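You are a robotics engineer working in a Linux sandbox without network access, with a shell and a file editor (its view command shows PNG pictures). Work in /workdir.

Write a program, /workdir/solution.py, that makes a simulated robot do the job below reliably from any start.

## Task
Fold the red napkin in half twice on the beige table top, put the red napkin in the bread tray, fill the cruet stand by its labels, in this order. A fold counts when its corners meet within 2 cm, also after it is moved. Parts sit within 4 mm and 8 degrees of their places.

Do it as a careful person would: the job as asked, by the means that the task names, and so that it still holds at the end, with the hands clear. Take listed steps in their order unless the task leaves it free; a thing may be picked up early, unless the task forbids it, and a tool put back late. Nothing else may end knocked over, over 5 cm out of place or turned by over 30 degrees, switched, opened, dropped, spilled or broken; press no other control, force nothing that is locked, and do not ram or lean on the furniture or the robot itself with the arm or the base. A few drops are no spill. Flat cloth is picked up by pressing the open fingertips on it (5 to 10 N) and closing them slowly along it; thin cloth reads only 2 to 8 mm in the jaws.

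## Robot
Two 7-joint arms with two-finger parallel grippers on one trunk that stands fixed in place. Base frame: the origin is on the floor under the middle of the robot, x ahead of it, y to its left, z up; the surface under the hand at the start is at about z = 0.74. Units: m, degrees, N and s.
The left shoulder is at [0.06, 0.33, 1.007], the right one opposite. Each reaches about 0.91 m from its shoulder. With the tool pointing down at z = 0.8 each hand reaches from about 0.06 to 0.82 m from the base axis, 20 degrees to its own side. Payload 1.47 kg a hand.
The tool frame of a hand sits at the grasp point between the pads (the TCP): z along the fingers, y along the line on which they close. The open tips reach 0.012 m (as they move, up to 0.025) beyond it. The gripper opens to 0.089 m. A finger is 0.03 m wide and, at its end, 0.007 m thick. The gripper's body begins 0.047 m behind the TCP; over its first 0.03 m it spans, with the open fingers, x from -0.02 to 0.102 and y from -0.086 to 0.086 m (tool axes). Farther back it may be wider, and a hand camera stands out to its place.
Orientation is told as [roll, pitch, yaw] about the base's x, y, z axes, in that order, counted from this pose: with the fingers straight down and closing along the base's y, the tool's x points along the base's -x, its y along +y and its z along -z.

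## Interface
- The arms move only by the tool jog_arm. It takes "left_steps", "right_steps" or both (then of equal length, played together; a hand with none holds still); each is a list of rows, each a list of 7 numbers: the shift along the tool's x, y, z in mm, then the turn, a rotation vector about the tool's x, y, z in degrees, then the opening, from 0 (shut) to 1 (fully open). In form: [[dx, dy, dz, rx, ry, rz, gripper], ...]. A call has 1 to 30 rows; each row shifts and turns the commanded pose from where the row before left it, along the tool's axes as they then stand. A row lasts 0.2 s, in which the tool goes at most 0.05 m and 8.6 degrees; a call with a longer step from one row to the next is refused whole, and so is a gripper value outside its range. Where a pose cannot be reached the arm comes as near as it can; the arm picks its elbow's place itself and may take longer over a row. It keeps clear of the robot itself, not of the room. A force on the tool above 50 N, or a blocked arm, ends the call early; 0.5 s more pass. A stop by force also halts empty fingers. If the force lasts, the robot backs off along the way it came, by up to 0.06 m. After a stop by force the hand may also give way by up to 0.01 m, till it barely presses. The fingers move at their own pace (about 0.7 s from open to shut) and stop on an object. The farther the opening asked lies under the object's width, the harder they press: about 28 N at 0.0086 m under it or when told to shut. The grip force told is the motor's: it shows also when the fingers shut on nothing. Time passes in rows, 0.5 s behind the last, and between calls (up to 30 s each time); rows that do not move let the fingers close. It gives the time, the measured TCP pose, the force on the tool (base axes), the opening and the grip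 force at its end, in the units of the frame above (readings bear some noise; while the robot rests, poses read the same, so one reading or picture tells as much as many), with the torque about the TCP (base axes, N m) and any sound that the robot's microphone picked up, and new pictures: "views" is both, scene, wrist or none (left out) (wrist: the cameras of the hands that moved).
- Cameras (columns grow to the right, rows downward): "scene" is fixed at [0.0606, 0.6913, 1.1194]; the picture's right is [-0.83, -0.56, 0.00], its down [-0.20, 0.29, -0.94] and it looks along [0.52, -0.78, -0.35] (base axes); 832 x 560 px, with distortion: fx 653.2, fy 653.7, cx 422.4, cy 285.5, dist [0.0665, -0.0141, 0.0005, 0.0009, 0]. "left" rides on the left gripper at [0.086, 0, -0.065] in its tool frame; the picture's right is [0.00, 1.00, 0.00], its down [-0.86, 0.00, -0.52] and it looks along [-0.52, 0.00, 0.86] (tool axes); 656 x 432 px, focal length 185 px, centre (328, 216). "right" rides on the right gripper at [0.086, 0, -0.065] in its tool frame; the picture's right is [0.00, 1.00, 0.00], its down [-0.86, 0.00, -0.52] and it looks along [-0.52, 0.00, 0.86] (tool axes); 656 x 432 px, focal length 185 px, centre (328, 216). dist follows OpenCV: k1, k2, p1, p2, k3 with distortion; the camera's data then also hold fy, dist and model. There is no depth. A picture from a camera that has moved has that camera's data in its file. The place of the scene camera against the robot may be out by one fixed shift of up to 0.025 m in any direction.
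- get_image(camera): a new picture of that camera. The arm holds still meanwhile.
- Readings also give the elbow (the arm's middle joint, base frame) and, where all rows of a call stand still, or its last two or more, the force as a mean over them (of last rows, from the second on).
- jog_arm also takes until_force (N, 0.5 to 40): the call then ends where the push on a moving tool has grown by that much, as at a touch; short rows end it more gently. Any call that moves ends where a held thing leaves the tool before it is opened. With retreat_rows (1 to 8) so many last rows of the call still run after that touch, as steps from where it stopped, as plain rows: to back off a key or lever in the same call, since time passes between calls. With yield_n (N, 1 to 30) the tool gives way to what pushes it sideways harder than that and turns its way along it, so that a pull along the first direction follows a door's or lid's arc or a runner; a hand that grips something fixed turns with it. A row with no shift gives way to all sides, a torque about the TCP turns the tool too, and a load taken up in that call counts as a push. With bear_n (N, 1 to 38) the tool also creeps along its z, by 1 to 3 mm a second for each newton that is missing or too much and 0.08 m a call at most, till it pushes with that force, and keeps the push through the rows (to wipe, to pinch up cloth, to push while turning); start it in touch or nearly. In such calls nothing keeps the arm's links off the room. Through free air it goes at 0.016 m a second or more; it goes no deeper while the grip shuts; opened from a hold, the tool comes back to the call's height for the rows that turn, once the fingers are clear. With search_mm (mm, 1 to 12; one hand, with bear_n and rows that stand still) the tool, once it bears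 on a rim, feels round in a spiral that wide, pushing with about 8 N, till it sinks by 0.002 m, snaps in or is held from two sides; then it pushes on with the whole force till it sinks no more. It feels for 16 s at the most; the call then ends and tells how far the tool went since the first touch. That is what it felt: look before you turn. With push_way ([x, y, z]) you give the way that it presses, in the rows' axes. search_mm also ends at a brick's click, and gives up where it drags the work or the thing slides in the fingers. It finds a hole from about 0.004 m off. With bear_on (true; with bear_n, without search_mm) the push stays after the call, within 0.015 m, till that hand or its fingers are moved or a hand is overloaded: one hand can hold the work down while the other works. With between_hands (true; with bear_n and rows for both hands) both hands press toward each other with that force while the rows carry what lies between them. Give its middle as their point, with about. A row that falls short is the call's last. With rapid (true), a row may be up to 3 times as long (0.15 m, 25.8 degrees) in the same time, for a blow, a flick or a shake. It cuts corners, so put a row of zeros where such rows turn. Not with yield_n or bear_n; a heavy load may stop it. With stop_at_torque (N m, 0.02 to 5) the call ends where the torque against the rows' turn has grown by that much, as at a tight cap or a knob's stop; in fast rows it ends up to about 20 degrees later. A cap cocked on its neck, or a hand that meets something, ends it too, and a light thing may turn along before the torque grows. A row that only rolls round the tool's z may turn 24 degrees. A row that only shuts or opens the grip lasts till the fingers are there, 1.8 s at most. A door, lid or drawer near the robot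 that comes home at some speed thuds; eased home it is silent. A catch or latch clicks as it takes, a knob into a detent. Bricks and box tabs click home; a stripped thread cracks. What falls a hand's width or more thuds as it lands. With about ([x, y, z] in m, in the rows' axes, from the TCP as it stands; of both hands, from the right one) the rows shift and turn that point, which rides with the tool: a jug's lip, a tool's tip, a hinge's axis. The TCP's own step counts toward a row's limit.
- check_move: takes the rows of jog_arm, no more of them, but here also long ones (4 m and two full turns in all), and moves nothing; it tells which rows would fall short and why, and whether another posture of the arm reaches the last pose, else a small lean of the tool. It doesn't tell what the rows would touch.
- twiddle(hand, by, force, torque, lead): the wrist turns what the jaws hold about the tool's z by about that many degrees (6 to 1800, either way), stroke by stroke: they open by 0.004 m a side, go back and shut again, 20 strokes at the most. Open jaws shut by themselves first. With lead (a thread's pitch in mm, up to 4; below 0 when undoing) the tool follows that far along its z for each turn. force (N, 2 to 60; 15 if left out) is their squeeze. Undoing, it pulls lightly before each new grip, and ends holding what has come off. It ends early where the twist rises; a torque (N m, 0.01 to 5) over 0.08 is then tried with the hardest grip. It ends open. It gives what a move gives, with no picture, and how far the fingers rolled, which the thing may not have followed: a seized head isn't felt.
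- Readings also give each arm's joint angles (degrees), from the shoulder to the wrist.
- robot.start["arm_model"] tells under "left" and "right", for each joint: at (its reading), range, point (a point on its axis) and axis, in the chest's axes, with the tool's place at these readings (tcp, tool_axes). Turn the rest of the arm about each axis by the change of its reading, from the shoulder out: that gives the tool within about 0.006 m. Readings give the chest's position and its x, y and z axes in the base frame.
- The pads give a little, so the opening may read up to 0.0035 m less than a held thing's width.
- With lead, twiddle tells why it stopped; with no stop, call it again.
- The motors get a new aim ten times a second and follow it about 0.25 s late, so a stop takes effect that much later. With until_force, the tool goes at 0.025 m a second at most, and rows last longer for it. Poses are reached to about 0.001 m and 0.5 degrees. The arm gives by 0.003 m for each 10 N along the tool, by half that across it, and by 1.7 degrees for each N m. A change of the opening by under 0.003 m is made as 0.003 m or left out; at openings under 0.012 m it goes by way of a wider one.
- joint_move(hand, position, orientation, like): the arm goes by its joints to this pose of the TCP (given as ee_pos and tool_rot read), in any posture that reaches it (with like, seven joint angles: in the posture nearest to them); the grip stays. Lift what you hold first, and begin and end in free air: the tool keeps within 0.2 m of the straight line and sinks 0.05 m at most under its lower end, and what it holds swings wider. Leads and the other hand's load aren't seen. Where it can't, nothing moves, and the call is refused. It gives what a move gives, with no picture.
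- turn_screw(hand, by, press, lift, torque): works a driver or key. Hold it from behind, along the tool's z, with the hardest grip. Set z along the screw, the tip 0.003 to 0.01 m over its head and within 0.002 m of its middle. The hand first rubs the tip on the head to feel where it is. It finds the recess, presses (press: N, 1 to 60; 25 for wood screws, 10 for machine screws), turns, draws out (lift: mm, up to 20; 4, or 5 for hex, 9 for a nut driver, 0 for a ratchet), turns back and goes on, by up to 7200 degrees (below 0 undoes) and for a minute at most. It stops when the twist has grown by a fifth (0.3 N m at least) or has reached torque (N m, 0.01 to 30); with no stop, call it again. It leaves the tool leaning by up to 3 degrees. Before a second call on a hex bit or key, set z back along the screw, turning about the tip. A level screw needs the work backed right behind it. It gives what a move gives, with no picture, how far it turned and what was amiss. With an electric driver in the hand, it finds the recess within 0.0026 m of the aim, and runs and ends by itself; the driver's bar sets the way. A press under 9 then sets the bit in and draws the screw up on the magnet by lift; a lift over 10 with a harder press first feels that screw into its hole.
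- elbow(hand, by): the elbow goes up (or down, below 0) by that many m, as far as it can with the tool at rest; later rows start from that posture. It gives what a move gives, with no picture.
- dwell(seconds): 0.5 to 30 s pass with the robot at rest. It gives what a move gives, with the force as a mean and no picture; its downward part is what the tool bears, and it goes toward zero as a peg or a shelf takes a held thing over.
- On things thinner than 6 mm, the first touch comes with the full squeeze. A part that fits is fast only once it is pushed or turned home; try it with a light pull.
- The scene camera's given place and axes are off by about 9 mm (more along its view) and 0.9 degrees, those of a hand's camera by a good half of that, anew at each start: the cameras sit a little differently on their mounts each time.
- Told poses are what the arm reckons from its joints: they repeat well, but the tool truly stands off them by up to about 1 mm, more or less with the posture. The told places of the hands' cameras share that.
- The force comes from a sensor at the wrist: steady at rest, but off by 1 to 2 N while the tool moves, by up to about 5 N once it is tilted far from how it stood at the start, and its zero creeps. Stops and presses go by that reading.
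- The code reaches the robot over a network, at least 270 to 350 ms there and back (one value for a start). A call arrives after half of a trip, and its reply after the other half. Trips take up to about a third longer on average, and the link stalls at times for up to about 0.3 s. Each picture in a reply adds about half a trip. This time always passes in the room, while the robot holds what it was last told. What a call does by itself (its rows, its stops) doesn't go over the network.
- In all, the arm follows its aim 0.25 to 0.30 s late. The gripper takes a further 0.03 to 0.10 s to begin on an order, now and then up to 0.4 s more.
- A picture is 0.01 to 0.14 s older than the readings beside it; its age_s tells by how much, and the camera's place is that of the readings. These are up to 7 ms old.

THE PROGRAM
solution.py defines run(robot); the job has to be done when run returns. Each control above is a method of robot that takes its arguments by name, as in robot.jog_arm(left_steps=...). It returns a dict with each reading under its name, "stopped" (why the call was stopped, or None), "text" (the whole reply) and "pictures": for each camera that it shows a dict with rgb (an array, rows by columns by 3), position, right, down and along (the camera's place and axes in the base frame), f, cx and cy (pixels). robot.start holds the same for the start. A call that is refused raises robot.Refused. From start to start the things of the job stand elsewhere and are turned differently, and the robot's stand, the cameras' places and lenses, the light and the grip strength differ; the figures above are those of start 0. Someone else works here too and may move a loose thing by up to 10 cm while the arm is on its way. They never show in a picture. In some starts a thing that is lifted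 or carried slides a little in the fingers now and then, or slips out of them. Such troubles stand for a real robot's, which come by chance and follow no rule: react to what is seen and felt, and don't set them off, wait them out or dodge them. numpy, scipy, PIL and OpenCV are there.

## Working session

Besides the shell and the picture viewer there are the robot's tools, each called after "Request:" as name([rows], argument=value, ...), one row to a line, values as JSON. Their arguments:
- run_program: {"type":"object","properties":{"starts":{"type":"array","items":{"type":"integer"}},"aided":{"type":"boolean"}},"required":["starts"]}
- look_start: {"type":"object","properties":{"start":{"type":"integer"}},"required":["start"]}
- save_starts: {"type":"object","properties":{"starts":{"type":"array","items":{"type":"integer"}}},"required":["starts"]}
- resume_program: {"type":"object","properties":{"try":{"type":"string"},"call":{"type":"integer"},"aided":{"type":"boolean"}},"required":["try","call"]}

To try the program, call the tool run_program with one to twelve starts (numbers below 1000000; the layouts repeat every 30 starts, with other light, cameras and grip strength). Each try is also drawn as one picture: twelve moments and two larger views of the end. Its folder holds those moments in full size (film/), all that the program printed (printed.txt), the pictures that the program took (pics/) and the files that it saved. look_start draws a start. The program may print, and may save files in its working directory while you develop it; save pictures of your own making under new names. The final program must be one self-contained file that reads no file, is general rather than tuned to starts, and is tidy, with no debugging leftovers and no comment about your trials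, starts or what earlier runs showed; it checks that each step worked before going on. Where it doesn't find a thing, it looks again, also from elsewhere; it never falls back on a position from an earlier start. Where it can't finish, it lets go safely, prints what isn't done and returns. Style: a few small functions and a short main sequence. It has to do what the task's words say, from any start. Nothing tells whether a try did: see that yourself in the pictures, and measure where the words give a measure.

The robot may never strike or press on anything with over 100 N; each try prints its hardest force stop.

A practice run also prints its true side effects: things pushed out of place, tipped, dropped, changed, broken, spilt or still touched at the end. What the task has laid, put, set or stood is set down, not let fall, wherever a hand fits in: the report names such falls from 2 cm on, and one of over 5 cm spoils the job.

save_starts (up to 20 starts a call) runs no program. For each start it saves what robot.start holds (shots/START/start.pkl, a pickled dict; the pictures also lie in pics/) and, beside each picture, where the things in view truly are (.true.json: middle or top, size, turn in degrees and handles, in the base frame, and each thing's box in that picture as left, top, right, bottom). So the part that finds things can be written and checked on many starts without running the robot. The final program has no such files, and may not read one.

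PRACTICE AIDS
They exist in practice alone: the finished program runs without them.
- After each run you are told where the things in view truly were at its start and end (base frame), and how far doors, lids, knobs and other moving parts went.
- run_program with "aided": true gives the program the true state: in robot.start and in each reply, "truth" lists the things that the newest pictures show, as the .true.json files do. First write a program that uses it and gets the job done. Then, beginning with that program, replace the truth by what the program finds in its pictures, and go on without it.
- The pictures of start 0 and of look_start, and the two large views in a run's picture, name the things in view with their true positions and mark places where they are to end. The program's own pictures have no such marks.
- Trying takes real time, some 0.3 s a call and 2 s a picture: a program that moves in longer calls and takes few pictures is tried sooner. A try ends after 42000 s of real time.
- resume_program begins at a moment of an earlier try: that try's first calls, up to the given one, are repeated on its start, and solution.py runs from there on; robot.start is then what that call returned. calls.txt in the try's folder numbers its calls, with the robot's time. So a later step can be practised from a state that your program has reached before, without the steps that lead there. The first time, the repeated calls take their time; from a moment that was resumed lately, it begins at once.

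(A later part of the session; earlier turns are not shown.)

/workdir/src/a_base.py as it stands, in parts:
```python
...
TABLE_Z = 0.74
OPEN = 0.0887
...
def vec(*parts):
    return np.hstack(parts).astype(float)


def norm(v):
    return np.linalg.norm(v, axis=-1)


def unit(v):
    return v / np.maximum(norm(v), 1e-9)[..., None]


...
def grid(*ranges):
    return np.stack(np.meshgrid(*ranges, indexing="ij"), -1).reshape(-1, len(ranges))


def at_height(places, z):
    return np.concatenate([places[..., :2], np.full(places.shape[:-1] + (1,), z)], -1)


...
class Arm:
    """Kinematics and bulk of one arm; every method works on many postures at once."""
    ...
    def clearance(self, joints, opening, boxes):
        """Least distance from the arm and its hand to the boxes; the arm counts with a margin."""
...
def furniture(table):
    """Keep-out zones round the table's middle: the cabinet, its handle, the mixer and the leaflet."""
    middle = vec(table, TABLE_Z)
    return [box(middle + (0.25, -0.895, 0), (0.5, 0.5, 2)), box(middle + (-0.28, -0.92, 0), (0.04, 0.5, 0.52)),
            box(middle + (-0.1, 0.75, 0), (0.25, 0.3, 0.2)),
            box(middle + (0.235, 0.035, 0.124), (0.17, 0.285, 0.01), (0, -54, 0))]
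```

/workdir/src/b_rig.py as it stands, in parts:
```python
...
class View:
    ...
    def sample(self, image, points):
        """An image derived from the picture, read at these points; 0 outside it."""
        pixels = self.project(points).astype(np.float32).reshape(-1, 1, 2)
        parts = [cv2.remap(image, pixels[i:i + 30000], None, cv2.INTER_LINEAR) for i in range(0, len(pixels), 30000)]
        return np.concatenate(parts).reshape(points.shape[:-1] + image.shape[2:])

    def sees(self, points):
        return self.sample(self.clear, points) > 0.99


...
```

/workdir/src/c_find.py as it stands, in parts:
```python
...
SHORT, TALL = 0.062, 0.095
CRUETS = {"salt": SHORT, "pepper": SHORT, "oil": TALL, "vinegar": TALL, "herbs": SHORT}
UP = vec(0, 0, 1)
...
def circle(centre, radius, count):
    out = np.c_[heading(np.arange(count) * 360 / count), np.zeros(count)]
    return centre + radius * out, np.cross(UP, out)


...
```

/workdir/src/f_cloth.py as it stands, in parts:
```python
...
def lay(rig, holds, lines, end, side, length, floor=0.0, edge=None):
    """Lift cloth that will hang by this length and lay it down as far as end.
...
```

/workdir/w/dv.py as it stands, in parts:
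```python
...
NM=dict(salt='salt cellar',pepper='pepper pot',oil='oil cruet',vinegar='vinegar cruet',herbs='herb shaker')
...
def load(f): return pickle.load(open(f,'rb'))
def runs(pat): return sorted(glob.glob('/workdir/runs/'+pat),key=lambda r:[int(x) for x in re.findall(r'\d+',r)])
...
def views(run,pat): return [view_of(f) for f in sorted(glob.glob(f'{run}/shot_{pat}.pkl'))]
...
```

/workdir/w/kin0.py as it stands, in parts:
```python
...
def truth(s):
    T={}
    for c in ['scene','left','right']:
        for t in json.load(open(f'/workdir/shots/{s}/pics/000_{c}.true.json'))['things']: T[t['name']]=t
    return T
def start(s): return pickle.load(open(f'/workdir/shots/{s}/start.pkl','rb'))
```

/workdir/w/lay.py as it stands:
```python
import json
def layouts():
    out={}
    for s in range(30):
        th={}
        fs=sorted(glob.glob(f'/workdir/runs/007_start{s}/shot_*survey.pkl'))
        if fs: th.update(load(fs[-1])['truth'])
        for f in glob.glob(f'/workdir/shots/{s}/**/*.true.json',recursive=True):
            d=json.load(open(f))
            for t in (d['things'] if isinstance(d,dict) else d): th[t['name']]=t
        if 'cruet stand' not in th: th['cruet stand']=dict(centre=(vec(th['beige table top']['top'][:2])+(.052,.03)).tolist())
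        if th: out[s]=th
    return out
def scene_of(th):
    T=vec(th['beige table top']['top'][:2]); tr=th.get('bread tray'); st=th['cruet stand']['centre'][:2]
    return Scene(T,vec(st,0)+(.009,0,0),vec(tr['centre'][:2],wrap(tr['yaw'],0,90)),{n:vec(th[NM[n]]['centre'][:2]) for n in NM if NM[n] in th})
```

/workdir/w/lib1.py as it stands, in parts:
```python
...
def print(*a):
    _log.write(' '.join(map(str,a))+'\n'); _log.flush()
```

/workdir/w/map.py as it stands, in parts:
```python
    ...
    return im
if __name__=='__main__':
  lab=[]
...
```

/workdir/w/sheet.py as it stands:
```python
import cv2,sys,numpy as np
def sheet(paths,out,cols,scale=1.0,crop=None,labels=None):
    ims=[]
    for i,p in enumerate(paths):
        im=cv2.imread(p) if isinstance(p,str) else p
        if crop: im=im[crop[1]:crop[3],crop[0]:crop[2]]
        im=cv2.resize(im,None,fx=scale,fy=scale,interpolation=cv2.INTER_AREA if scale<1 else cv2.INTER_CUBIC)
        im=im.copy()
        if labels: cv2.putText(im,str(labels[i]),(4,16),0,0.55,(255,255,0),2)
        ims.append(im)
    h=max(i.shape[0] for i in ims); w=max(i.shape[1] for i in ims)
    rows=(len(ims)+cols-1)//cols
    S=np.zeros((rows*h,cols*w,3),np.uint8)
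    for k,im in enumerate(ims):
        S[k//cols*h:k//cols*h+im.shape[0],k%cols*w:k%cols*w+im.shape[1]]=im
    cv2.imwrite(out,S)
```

View /workdir/w/a.jpg

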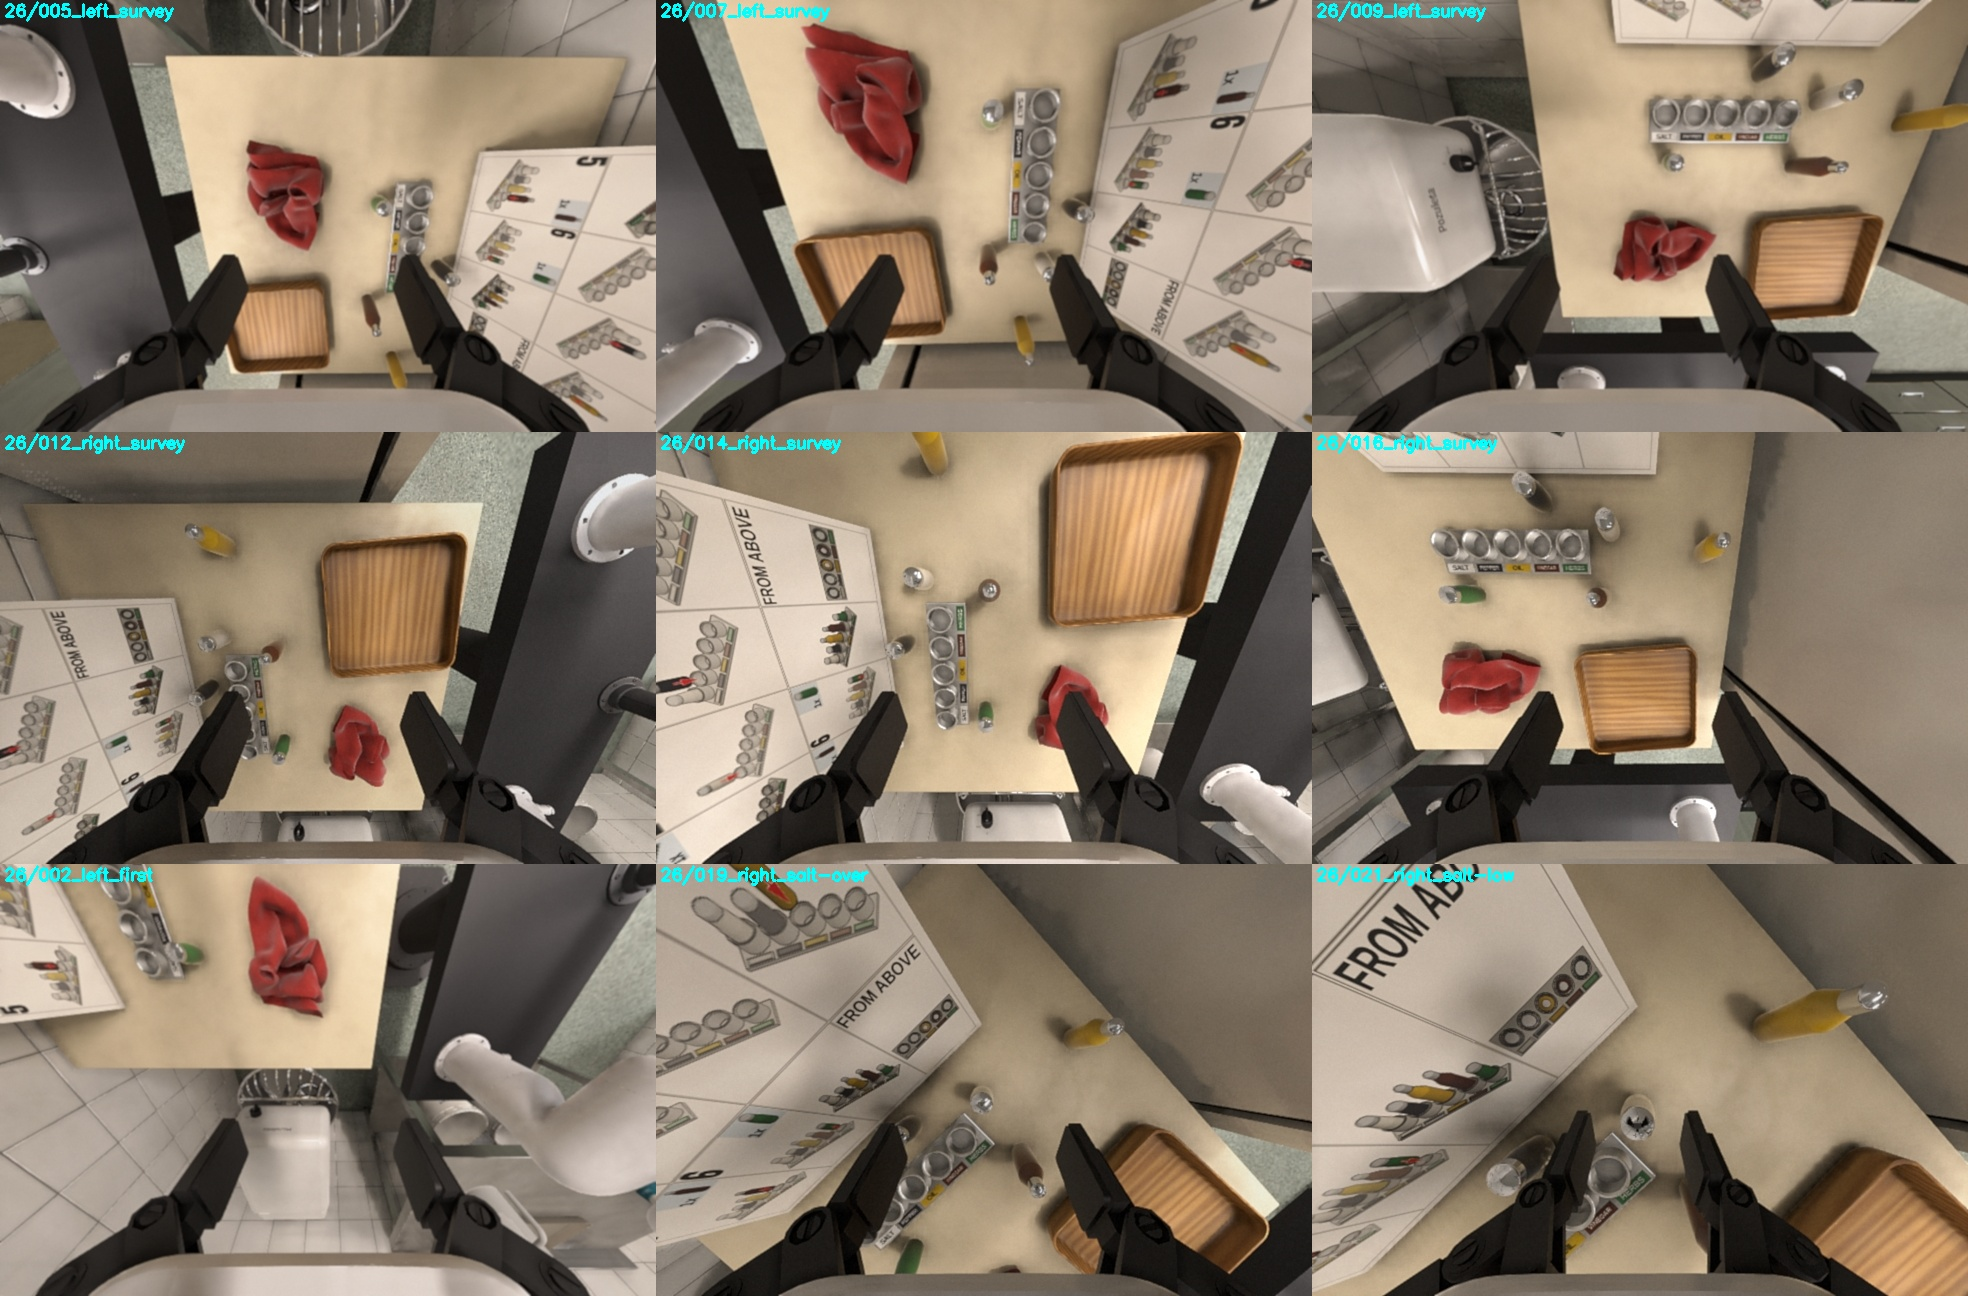

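```bash
cd /workdir; cat > w/v8.py <<'E'
exec(open('w/dv.py').read())
BODY = dict(salt=(-.08,-.015,-.04), pepper=(-.7,0,-.02), oil=(-.35,.1,.5), vinegar=(-.65,.16,.05), herbs=(-.55,-.22,.2))
def over_views(views, fit):
    fits, weights = np.array([fit(view) for view in views]).swapaxes(0, 1)
    return (fits * weights).sum(0) / np.maximum(weights.sum(0), min(len(views), 2))
def cap_score(views, height, places, margin):
    radius = 0.0135 if height == SHORT else 0.0085
    ring = circle(vec(0,0,0), 1, 10)[0]
    points = at_height(places, TABLE_Z + height - 0.004)[:, None] + np.concatenate([(radius - margin) * ring, (radius + margin) * ring])
    return over_views(views, lambda v: (v.sample(v.grey, points) @ np.repeat([.1, -.1], 10), v.sees(points).all(1)))
def body_score(views, name, places):
    zs = vec(.018,.027,.036) if CRUETS[name]==SHORT else vec(.03,.045,.06)
    def fit(v):
        to = v.position - at_height(places, TABLE_Z+.04); flat = to*(1,1,0)
        points = (at_height(places, TABLE_Z) + .014*unit(flat))[:,None] + zs[:,None]*UP
        d = norm((v.sample(v.colours, points) - BODY[name]) / (.45,.1,.16))
        return np.exp(-d*d/2).mean(1), v.sees(points).all(1) * np.clip(4*norm(flat)/norm(to)-.5,0,1)
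    return over_views(views, fit)
if __name__=='__main__':
  import sys
  for run in runs('007*'):
    V=views(run,'*survey'); V=[V[i] for i in eval(sys.argv[1])]; T=V[0].T; P=T+grid(np.arange(-.36,.22,.004),np.arange(-.35,.35,.004)); tr=V[-1].truth
    t0=time.time()
    C={H:cap_score(V,H,P,.003) for H in (SHORT,TALL)}; out=[]
    for n in CRUETS:
        B=body_score(V,n,P); g=vec(tr[NM[n]]['centre'][:2]); S=np.maximum(C[CRUETS[n]],0)*B; near=norm(P-g)<.02
        i=np.where(near,S,-1).argmax(); j=np.where(near,-1,S).argmax()
        who=[m[:3] for m in CRUETS if norm(P[j]-tr[NM[m]]['centre'][:2])<.015]
        out.append(f'{n[:3]} {C[CRUETS[n]][i]:.2f}*{B[i]:.2f}={S[i]:.2f} e{1000*norm(P[i]-g):.0f} /{S[j]:.2f}{who[0] if who else "   "}')
    print(run[-7:],' | '.join(out),round(time.time()-t0,1))
E
python3 w/v8.py 'range(6)'; python3 w/v8.py '(0,1,3,4)'
```

```text
_start0 sal 0.80*0.91=0.73 e4 /0.25    | pep 0.80*0.88=0.70 e2 /0.39sal | oil 0.60*0.61=0.36 e4 /0.03    | vin 0.61*0.74=0.45 e3 /0.08    | her 0.66*0.49=0.32 e4 /0.05    1.2
_start1 sal 0.58*0.95=0.56 e2 /0.23    | pep 0.64*0.87=0.56 e1 /0.22sal | oil 0.76*0.59=0.45 e1 /0.03    | vin 0.73*0.77=0.57 e3 /0.08    | her 0.82*0.43=0.35 e2 /0.06    1.3
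_start5 sal 0.56*0.87=0.49 e1 /0.20    | pep 0.59*0.80=0.48 e1 /0.31sal | oil 0.66*0.43=0.29 e1 /0.04    | vin 0.74*0.78=0.58 e0 /0.07pep | her 0.71*0.72=0.52 e0 /0.04    1.1
start10 sal 0.61*0.93=0.56 e1 /0.20    | pep 0.52*0.86=0.44 e4 /0.24sal | oil 0.58*0.54=0.32 e2 /0.07    | vin 0.63*0.79=0.50 e0 /0.10    | her 0.52*0.50=0.26 e3 /0.05    1.4
start12 sal 0.58*0.93=0.54 e2 /0.22    | pep 0.66*0.79=0.52 e5 /0.19sal | oil 0.72*0.53=0.39 e2 /0.06    | vin 0.74*0.73=0.55 e1 /0.09    | her 0.72*0.44=0.32 e5 /0.03    1.1
start17 sal 0.69*0.89=0.62 e0 /0.32pep | pep 0.68*0.90=0.61 e2 /0.25sal | oil 0.68*0.57=0.39 e1 /0.10    | vin 0.77*0.76=0.59 e2 /0.11    | her 0.78*0.48=0.38 e4 /0.04    1.6
start19 sal 0.46*0.86=0.39 e3 /0.21    | pep 0.59*0.86=0.50 e2 /0.26sal | oil 0.70*0.55=0.39 e4 /0.05    | vin 0.72*0.73=0.53 e3 /0.12    | her 0.43*0.50=0.22 e5 /0.05    1.5
start20 sal 0.67*0.92=0.62 e3 /0.22    | pep 0.69*0.81=0.56 e3 /0.26sal | oil 0.75*0.61=0.46 e1 /0.04    | vin 0.84*0.72=0.60 e2 /0.07    | her 0.72*0.36=0.26 e3 /0.09    1.3
start22 sal 0.61*0.93=0.56 e4 /0.28    | pep 0.68*0.94=0.65 e3 /0.23sal | oil 0.69*0.71=0.49 e1 /0.03    | vin 0.84*0.77=0.65 e3 /0.11    | her 0.60*0.50=0.30 e3 /0.05    1.1
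start25 sal 0.50*0.86=0.43 e2 /0.22    | pep 0.58*0.95=0.55 e4 /0.25sal | oil 0.70*0.58=0.41 e1 /0.08    | vin 0.63*0.71=0.45 e2 /0.10    | her 0.43*0.58=0.25 e4 /0.05    1.1
start26 sal 0.65*0.93=0.60 e3 /0.21    | pep 0.38*0.87=0.33 e1 /0.29sal | oil 0.60*0.62=0.37 e1 /0.05    | vin 0.66*0.77=0.51 e3 /0.10    | her 0.59*0.52=0.31 e3 /0.04    1.6
start27 sal 0.69*0.82=0.57 e2 /0.20    | pep 0.51*0.87=0.45 e1 /0.32sal | oil 0.66*0.59=0.38 e2 /0.04    | vin 0.70*0.72=0.51 e1 /0.11pep | her 0.63*0.52=0.33 e2 /0.03    1.6
_start0 sal 0.80*0.94=0.75 e4 /0.26    | pep 0.80*0.88=0.70 e2 /0.37sal | oil 0.74*0.57=0.42 e4 /0.09    | vin 0.72*0.73=0.52 e3 /0.09    | her 0.60*0.51=0.31 e4 /0.08    0.9
_start1 sal 0.59*0.94=0.55 e2 /0.23    | pep 0.67*0.88=0.59 e1 /0.23sal | oil 0.92*0.63=0.58 e1 /0.08    | vin 0.74*0.76=0.56 e3 /0.11    | her 0.78*0.52=0.40 e4 /0.09    0.8
_start5 sal 0.37*0.92=0.34 e3 /0.24    | pep 0.63*0.74=0.47 e3 /0.17sal | oil 0.63*0.40=0.25 e1 /0.04    | vin 0.66*0.78=0.51 e4 /0.11    | her 0.72*0.69=0.50 e0 /0.07    0.8
start10 sal 0.74*0.91=0.67 e1 /0.20    | pep 0.68*0.85=0.58 e4 /0.27sal | oil 0.48*0.53=0.25 e2 /0.05    | vin 0.65*0.78=0.51 e0 /0.09    | her 0.46*0.52=0.24 e3 /0.06    0.8
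start12 sal 0.54*0.92=0.50 e2 /0.29    | pep 0.62*0.71=0.44 e5 /0.15sal | oil 0.71*0.49=0.34 e2 /0.05    | vin 0.71*0.68=0.49 e1 /0.10    | her 0.78*0.44=0.34 e5 /0.03    0.8
start17 sal 0.71*0.88=0.63 e0 /0.34pep | pep 0.72*0.91=0.66 e2 /0.23sal | oil 0.41*0.59=0.24 e1 /0.09    | vin 0.79*0.73=0.58 e2 /0.14    | her 0.84*0.51=0.42 e4 /0.07    0.7
start19 sal 0.44*0.87=0.38 e3 /0.22    | pep 0.56*0.86=0.48 e2 /0.24sal | oil 0.64*0.57=0.36 e4 /0.09    | vin 0.73*0.72=0.53 e3 /0.13    | her 0.41*0.56=0.23 e5 /0.07    0.8
start20 sal 0.68*0.91=0.62 e1 /0.22    | pep 0.65*0.82=0.53 e3 /0.23sal | oil 0.74*0.63=0.47 e1 /0.07    | vin 0.84*0.70=0.59 e2 /0.10    | her 0.59*0.32=0.19 e3 /0.14    0.8
start22 sal 0.65*0.92=0.60 e4 /0.29    | pep 0.71*0.94=0.67 e3 /0.22sal | oil 0.74*0.72=0.53 e1 /0.04    | vin 0.90*0.74=0.67 e3 /0.12    | her 0.60*0.55=0.33 e3 /0.08    0.7
start25 sal 0.54*0.89=0.48 e4 /0.21    | pep 0.66*0.96=0.63 e2 /0.27sal | oil 0.78*0.64=0.50 e1 /0.13    | vin 0.69*0.73=0.51 e2 /0.09    | her 0.47*0.60=0.28 e4 /0.09    0.9
start26 sal 0.68*0.93=0.63 e3 /0.21    | pep 0.42*0.88=0.37 e1 /0.24sal | oil 0.58*0.67=0.39 e1 /0.07    | vin 0.59*0.76=0.45 e3 /0.08    | her 0.52*0.58=0.30 e3 /0.06    1.1
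start27 sal 0.62*0.78=0.48 e2 /0.22    | pep 0.48*0.90=0.43 e1 /0.29sal | oil 0.67*0.57=0.38 e2 /0.06    | vin 0.71*0.64=0.46 e3 /0.09    | her 0.63*0.53=0.33 e4 /0.05    0.8
```

```bash
cd /workdir; cat > w/v9.py <<'E'
__name__='x'; exec(open('w/v8.py').read())
D={n:[] for n in NM}
for run in runs('007*')+runs('028*')+runs('027*'):
    V=views(run,'*survey') or views(run,'*t_look0')
    for n in NM:
        cs=[]
        for v in V:
            if NM[n] not in v.truth or v.truth[NM[n]]['tilt']>5: continue
            places=vec(v.truth[NM[n]]['centre'][:2])[None]
            zs = vec(.018,.027,.036) if CRUETS[n]==SHORT else vec(.03,.045,.06)
            to = v.position - at_height(places, TABLE_Z+.04); flat = to*(1,1,0)
            points = (at_height(places, TABLE_Z) + .014*unit(flat))[:,None] + zs[:,None]*UP
            if v.sees(points).all() and norm(flat)/norm(to)>.3: D[n].append(v.sample(v.colours,points)[0])
for n in NM:
    a=np.array(D[n]); print(n,len(a)); print(' med',np.median(a,0).round(2).tolist()); a=a.reshape(-1,3); print(' 10%',np.percentile(a,10,0),'90%',np.percentile(a,90,0))
E
python3 w/v9.py
```

```text
salt 87
 med [[-0.23999999463558197, 0.0, -0.0], [-0.12999999523162842, -0.009999999776482582, -0.019999999552965164], [-0.07000000029802322, -0.009999999776482582, -0.03999999910593033]]
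 10% [-0.32  -0.03  -0.075] 90% [0.069 0.012 0.013]
pepper 85
 med [[-0.9100000262260437, 0.009999999776482582, -0.009999999776482582], [-0.8899999856948853, 0.0, -0.019999999552965164], [-0.8899999856948853, -0.0, -0.029999999329447746]]
 10% [-1.023 -0.008 -0.043] 90% [-0.605  0.017  0.008]
oil 68
 med [[-0.5299999713897705, 0.12999999523162842, 0.46000000834465027], [-0.5400000214576721, 0.14000000059604645, 0.5400000214576721], [-0.4699999988079071, 0.11999999731779099, 0.6299999952316284]]
 10% [-0.662  0.079  0.268] 90% [-0.233  0.149  0.67 ]
vinegar 65
 med [[-0.7900000214576721, 0.14000000059604645, 0.03999999910593033], [-0.8100000023841858, 0.1599999964237213, 0.03999999910593033], [-0.8100000023841858, 0.20999999344348907, 0.029999999329447746]]
 10% [-0.877  0.087  0.014] 90% [-0.415  0.223  0.068]
herbs 105
 med [[-0.7400000095367432, -0.27000001072883606, 0.20999999344348907], [-0.6800000071525574, -0.3499999940395355, 0.25], [-0.6499999761581421, -0.38999998569488525, 0.27000001072883606]]
 10% [-0.805 -0.415  0.166] 90% [-0.458 -0.196  0.286]
```

```bash
cd /workdir; cat > w/s1.py <<'E'
exec(open('w/dv.py').read()); exec(open('w/lay.py').read())
L=layouts()
for s,th in L.items():
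    st=load(f'shots/{s}/start.pkl'); T=vec(th['beige table top']['top'][:2]); a=Arm(st,'right'); q=vec(st['right_joint angles'])
    print(s,T,'L',np.round(st['left_ee_pos'],2),np.round(st['left_tool_rot']),'R',np.round(st['right_ee_pos'],2),np.round(st['right_tool_rot']),q.round(),'clr',a.clearance(q[None],OPEN,furniture(T)).round(3))
E
python3 w/s1.py; ls shots | sort -n | tr '\n' ' '
```

```text
0 [ 0.66 -0.05] L [0.44 0.15 1.02] [ 0. -0.  0.] R [ 0.4  -0.23  1.03] [ 0. -0.  0.] [  77.  -38.  -46.  128.  -27.   82. -138.] clr [0.004]
1 [0.66 0.  ] L [0.42 0.2  1.07] [ 0. -0.  0.] R [ 0.43 -0.17  1.05] [ 0. -0.  0.] [  85.  -25.  -50.  118.  -20.   80. -139.] clr [0.017]
2 [0.61 0.05] L [0.41 0.22 1.05] [0. 0. 0.] R [ 0.43 -0.18  1.04] [ 0. -0.  0.] [  59.  -19.  -32.  122.  -10.   75. -149.] clr [-0.009]
3 [ 0.66 -0.05] L [0.43 0.16 1.01] [0. 0. 0.] R [ 0.4  -0.24  1.09] [-0. -0.  0.] [  77.  -38.  -43.  119.  -25.   91. -139.] clr [0.03]
4 [0.66 0.  ] L [0.44 0.14 1.02] [-0.  0.  0.] R [ 0.41 -0.22  1.05] [-0.  0.  0.] [  78.  -36.  -46.  125.  -25.   83. -138.] clr [-0.003]
5 [ 0.71 -0.05] L [0.46 0.08 1.04] [0. 0. 0.] R [ 0.37 -0.28  1.09] [0. 0. 0.] [  58.  -41.  -32.  125.  -20.   91. -148.] clr [0.053]
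6 [ 0.66 -0.05] L [0.45 0.12 1.02] [0. 0. 0.] R [ 0.39 -0.25  1.06] [0. 0. 0.] [  74.  -42.  -42.  126.  -27.   89. -139.] clr [0.018]
7 [ 0.66 -0.05] L [0.43 0.18 1.03] [0. 0. 0.] R [ 0.39 -0.26  1.05] [ 0. -0. -0.] [  73.  -44.  -42.  128.  -28.   87. -139.] clr [0.013]
8 [ 0.66 -0.05] L [0.45 0.09 1.04] [0. 0. 0.] R [ 0.37 -0.27  1.07] [-0.  0.  0.] [  71.  -46.  -40.  127.  -28.   92. -140.] clr [0.008]
9 [0.66 0.  ] L [0.45 0.12 1.05] [0. 0. 0.] R [ 0.39 -0.25  1.09] [ 0. -0. -0.] [  76.  -41.  -42.  120.  -26.   92. -139.] clr [-0.021]
10 [0.66 0.  ] L [0.44 0.15 1.04] [0. 0. 0.] R [ 0.42 -0.2   1.08] [0. 0. 0.] [  80.  -32.  -45.  117.  -22.   87. -140.] clr [0.014]
11 [ 0.61 -0.05] L [0.48 0.12 1.05] [0. 0. 0.] R [ 0.38 -0.27  1.09] [ 0. -0.  0.] [  74.  -45.  -40.  123.  -27.   94. -139.] clr [0.002]
12 [ 0.71 -0.05] L [0.45 0.11 1.02] [0. 0. 0.] R [ 0.5  -0.22  0.98] [0. 0. 0.] [  79.   -9.  -62.  119.   -9.   66. -159.] clr [0.049]
13 [0.56 0.  ] L [0.44 0.15 1.05] [0. 0. 0.] R [ 0.41 -0.22  1.08] [0. 0. 0.] [  66.  -30.  -37.  120.  -18.   86. -146.] clr [-0.031]
14 [0.56 0.  ] L [0.43 0.17 1.05] [0. 0. 0.] R [ 0.44 -0.26  1.02] [0. 0. 0.] [  36.  -20.  -22.  127.   -8.   72. -162.] clr [-0.027]
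15 [0.66 0.05] L [0.42 0.19 1.04] [0. 0. 0.] R [ 0.41 -0.21  1.04] [-0. -0.  0.] [  79.  -35.  -47.  124.  -25.   82. -138.] clr [-0.044]
16 [0.56 0.  ] L [0.44 0.15 1.02] [0. 0. 0.] R [ 0.41 -0.22  1.07] [-0. -0.  0.] [  64.  -29.  -36.  121.  -17.   83. -146.] clr [-0.032]
17 [0.71 0.05] L [0.4  0.23 1.09] [ 0. -0.  0.] R [ 0.37 -0.59  1.04] [0. 0. 0.] [-50. -15.   9. 121.   2.  74. 138.] clr [-0.042]
18 [ 0.61 -0.05] L [0.45 0.12 1.  ] [ 0. -0. -0.] R [ 0.41 -0.22  1.09] [0. 0. 0.] [  79.  -36.  -44.  118.  -24.   90. -139.] clr [-0.]
19 [ 0.61 -0.05] L [0.46 0.08 0.99] [0. 0. 0.] R [ 0.39 -0.25  1.09] [-0. -0.  0.] [  76.  -41.  -41.  121.  -26.   92. -139.] clr [0.009]
20 [0.56 0.  ] L [0.42 0.19 1.04] [0. 0. 0.] R [ 0.24 -0.69  1.01] [0. 0. 0.] [-72. -15.   8. 125.   2.  69. 115.] clr [-0.068]
21 [0.66 0.  ] L [0.38 0.07 1.08] [0. 0. 0.] R [ 0.4  -0.24  1.09] [ 0. -0. -0.] [  77.  -39.  -42.  120.  -25.   91. -139.] clr [-0.017]
22 [0.71 0.1 ] L [0.46 0.26 0.99] [0. 0. 0.] R [ 0.39 -0.56  1.11] [0. 0. 0.] [-49. -15.  12. 108.   3.  86. 142.] clr [-0.064]
23 [0.61 0.  ] L [0.37 0.14 1.11] [ 0.  0. -0.] R [ 0.34 -0.2   1.12] [0. 0. 0.] [  66.  -38.  -26.  120.  -16.   94. -136.] clr [0.02]
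24 [ 0.71 -0.05] L [0.45 0.1  1.01] [0. 0. 0.] R [ 0.38 -0.26  1.09] [-0. -0.  0.] [  74.  -43.  -40.  122.  -27.   93. -139.] clr [0.046]
25 [ 0.61 -0.05] L [0.37 0.13 1.08] [0. 0. 0.] R [ 0.46 -0.29  1.  ] [ 0. -0. -0.] [  63.  -25.  -50.  126.  -20.   71. -158.] clr [-0.027]
26 [0.66 0.  ] L [0.38 0.1  1.08] [-0. -0.  0.] R [ 0.43 -0.17  1.07] [ 0. -0.  0.] [  84.  -25.  -49.  114.  -18.   83. -140.] clr [0.028]
27 [0.66 0.  ] L [0.42 0.19 1.08] [0. 0. 0.] R [ 0.34 -0.62  1.  ] [-0.  0.  0.] [-42. -14.  -3. 127.  -1.  67. 135.] clr [-0.067]
28 [ 0.61 -0.05] L [0.45 0.1  1.04] [0. 0. 0.] R [ 0.38 -0.26  1.07] [ 0. -0.  0.] [  73.  -45.  -41.  126.  -28.   91. -139.] clr [-0.008]
29 [0.56 0.  ] L [0.42 0.19 1.04] [0. 0. 0.] R [ 0.41 -0.21  1.01] [0. 0. 0.] [  80.  -33.  -49.  128.  -25.   77. -138.] clr [-0.067]
0 1 2 3 4 5 6 7 8 9 10 11 12 13 14 15 16 17 18 19 20 21 22 23 24 25 26 27 28 29 30 31 32 60 
```

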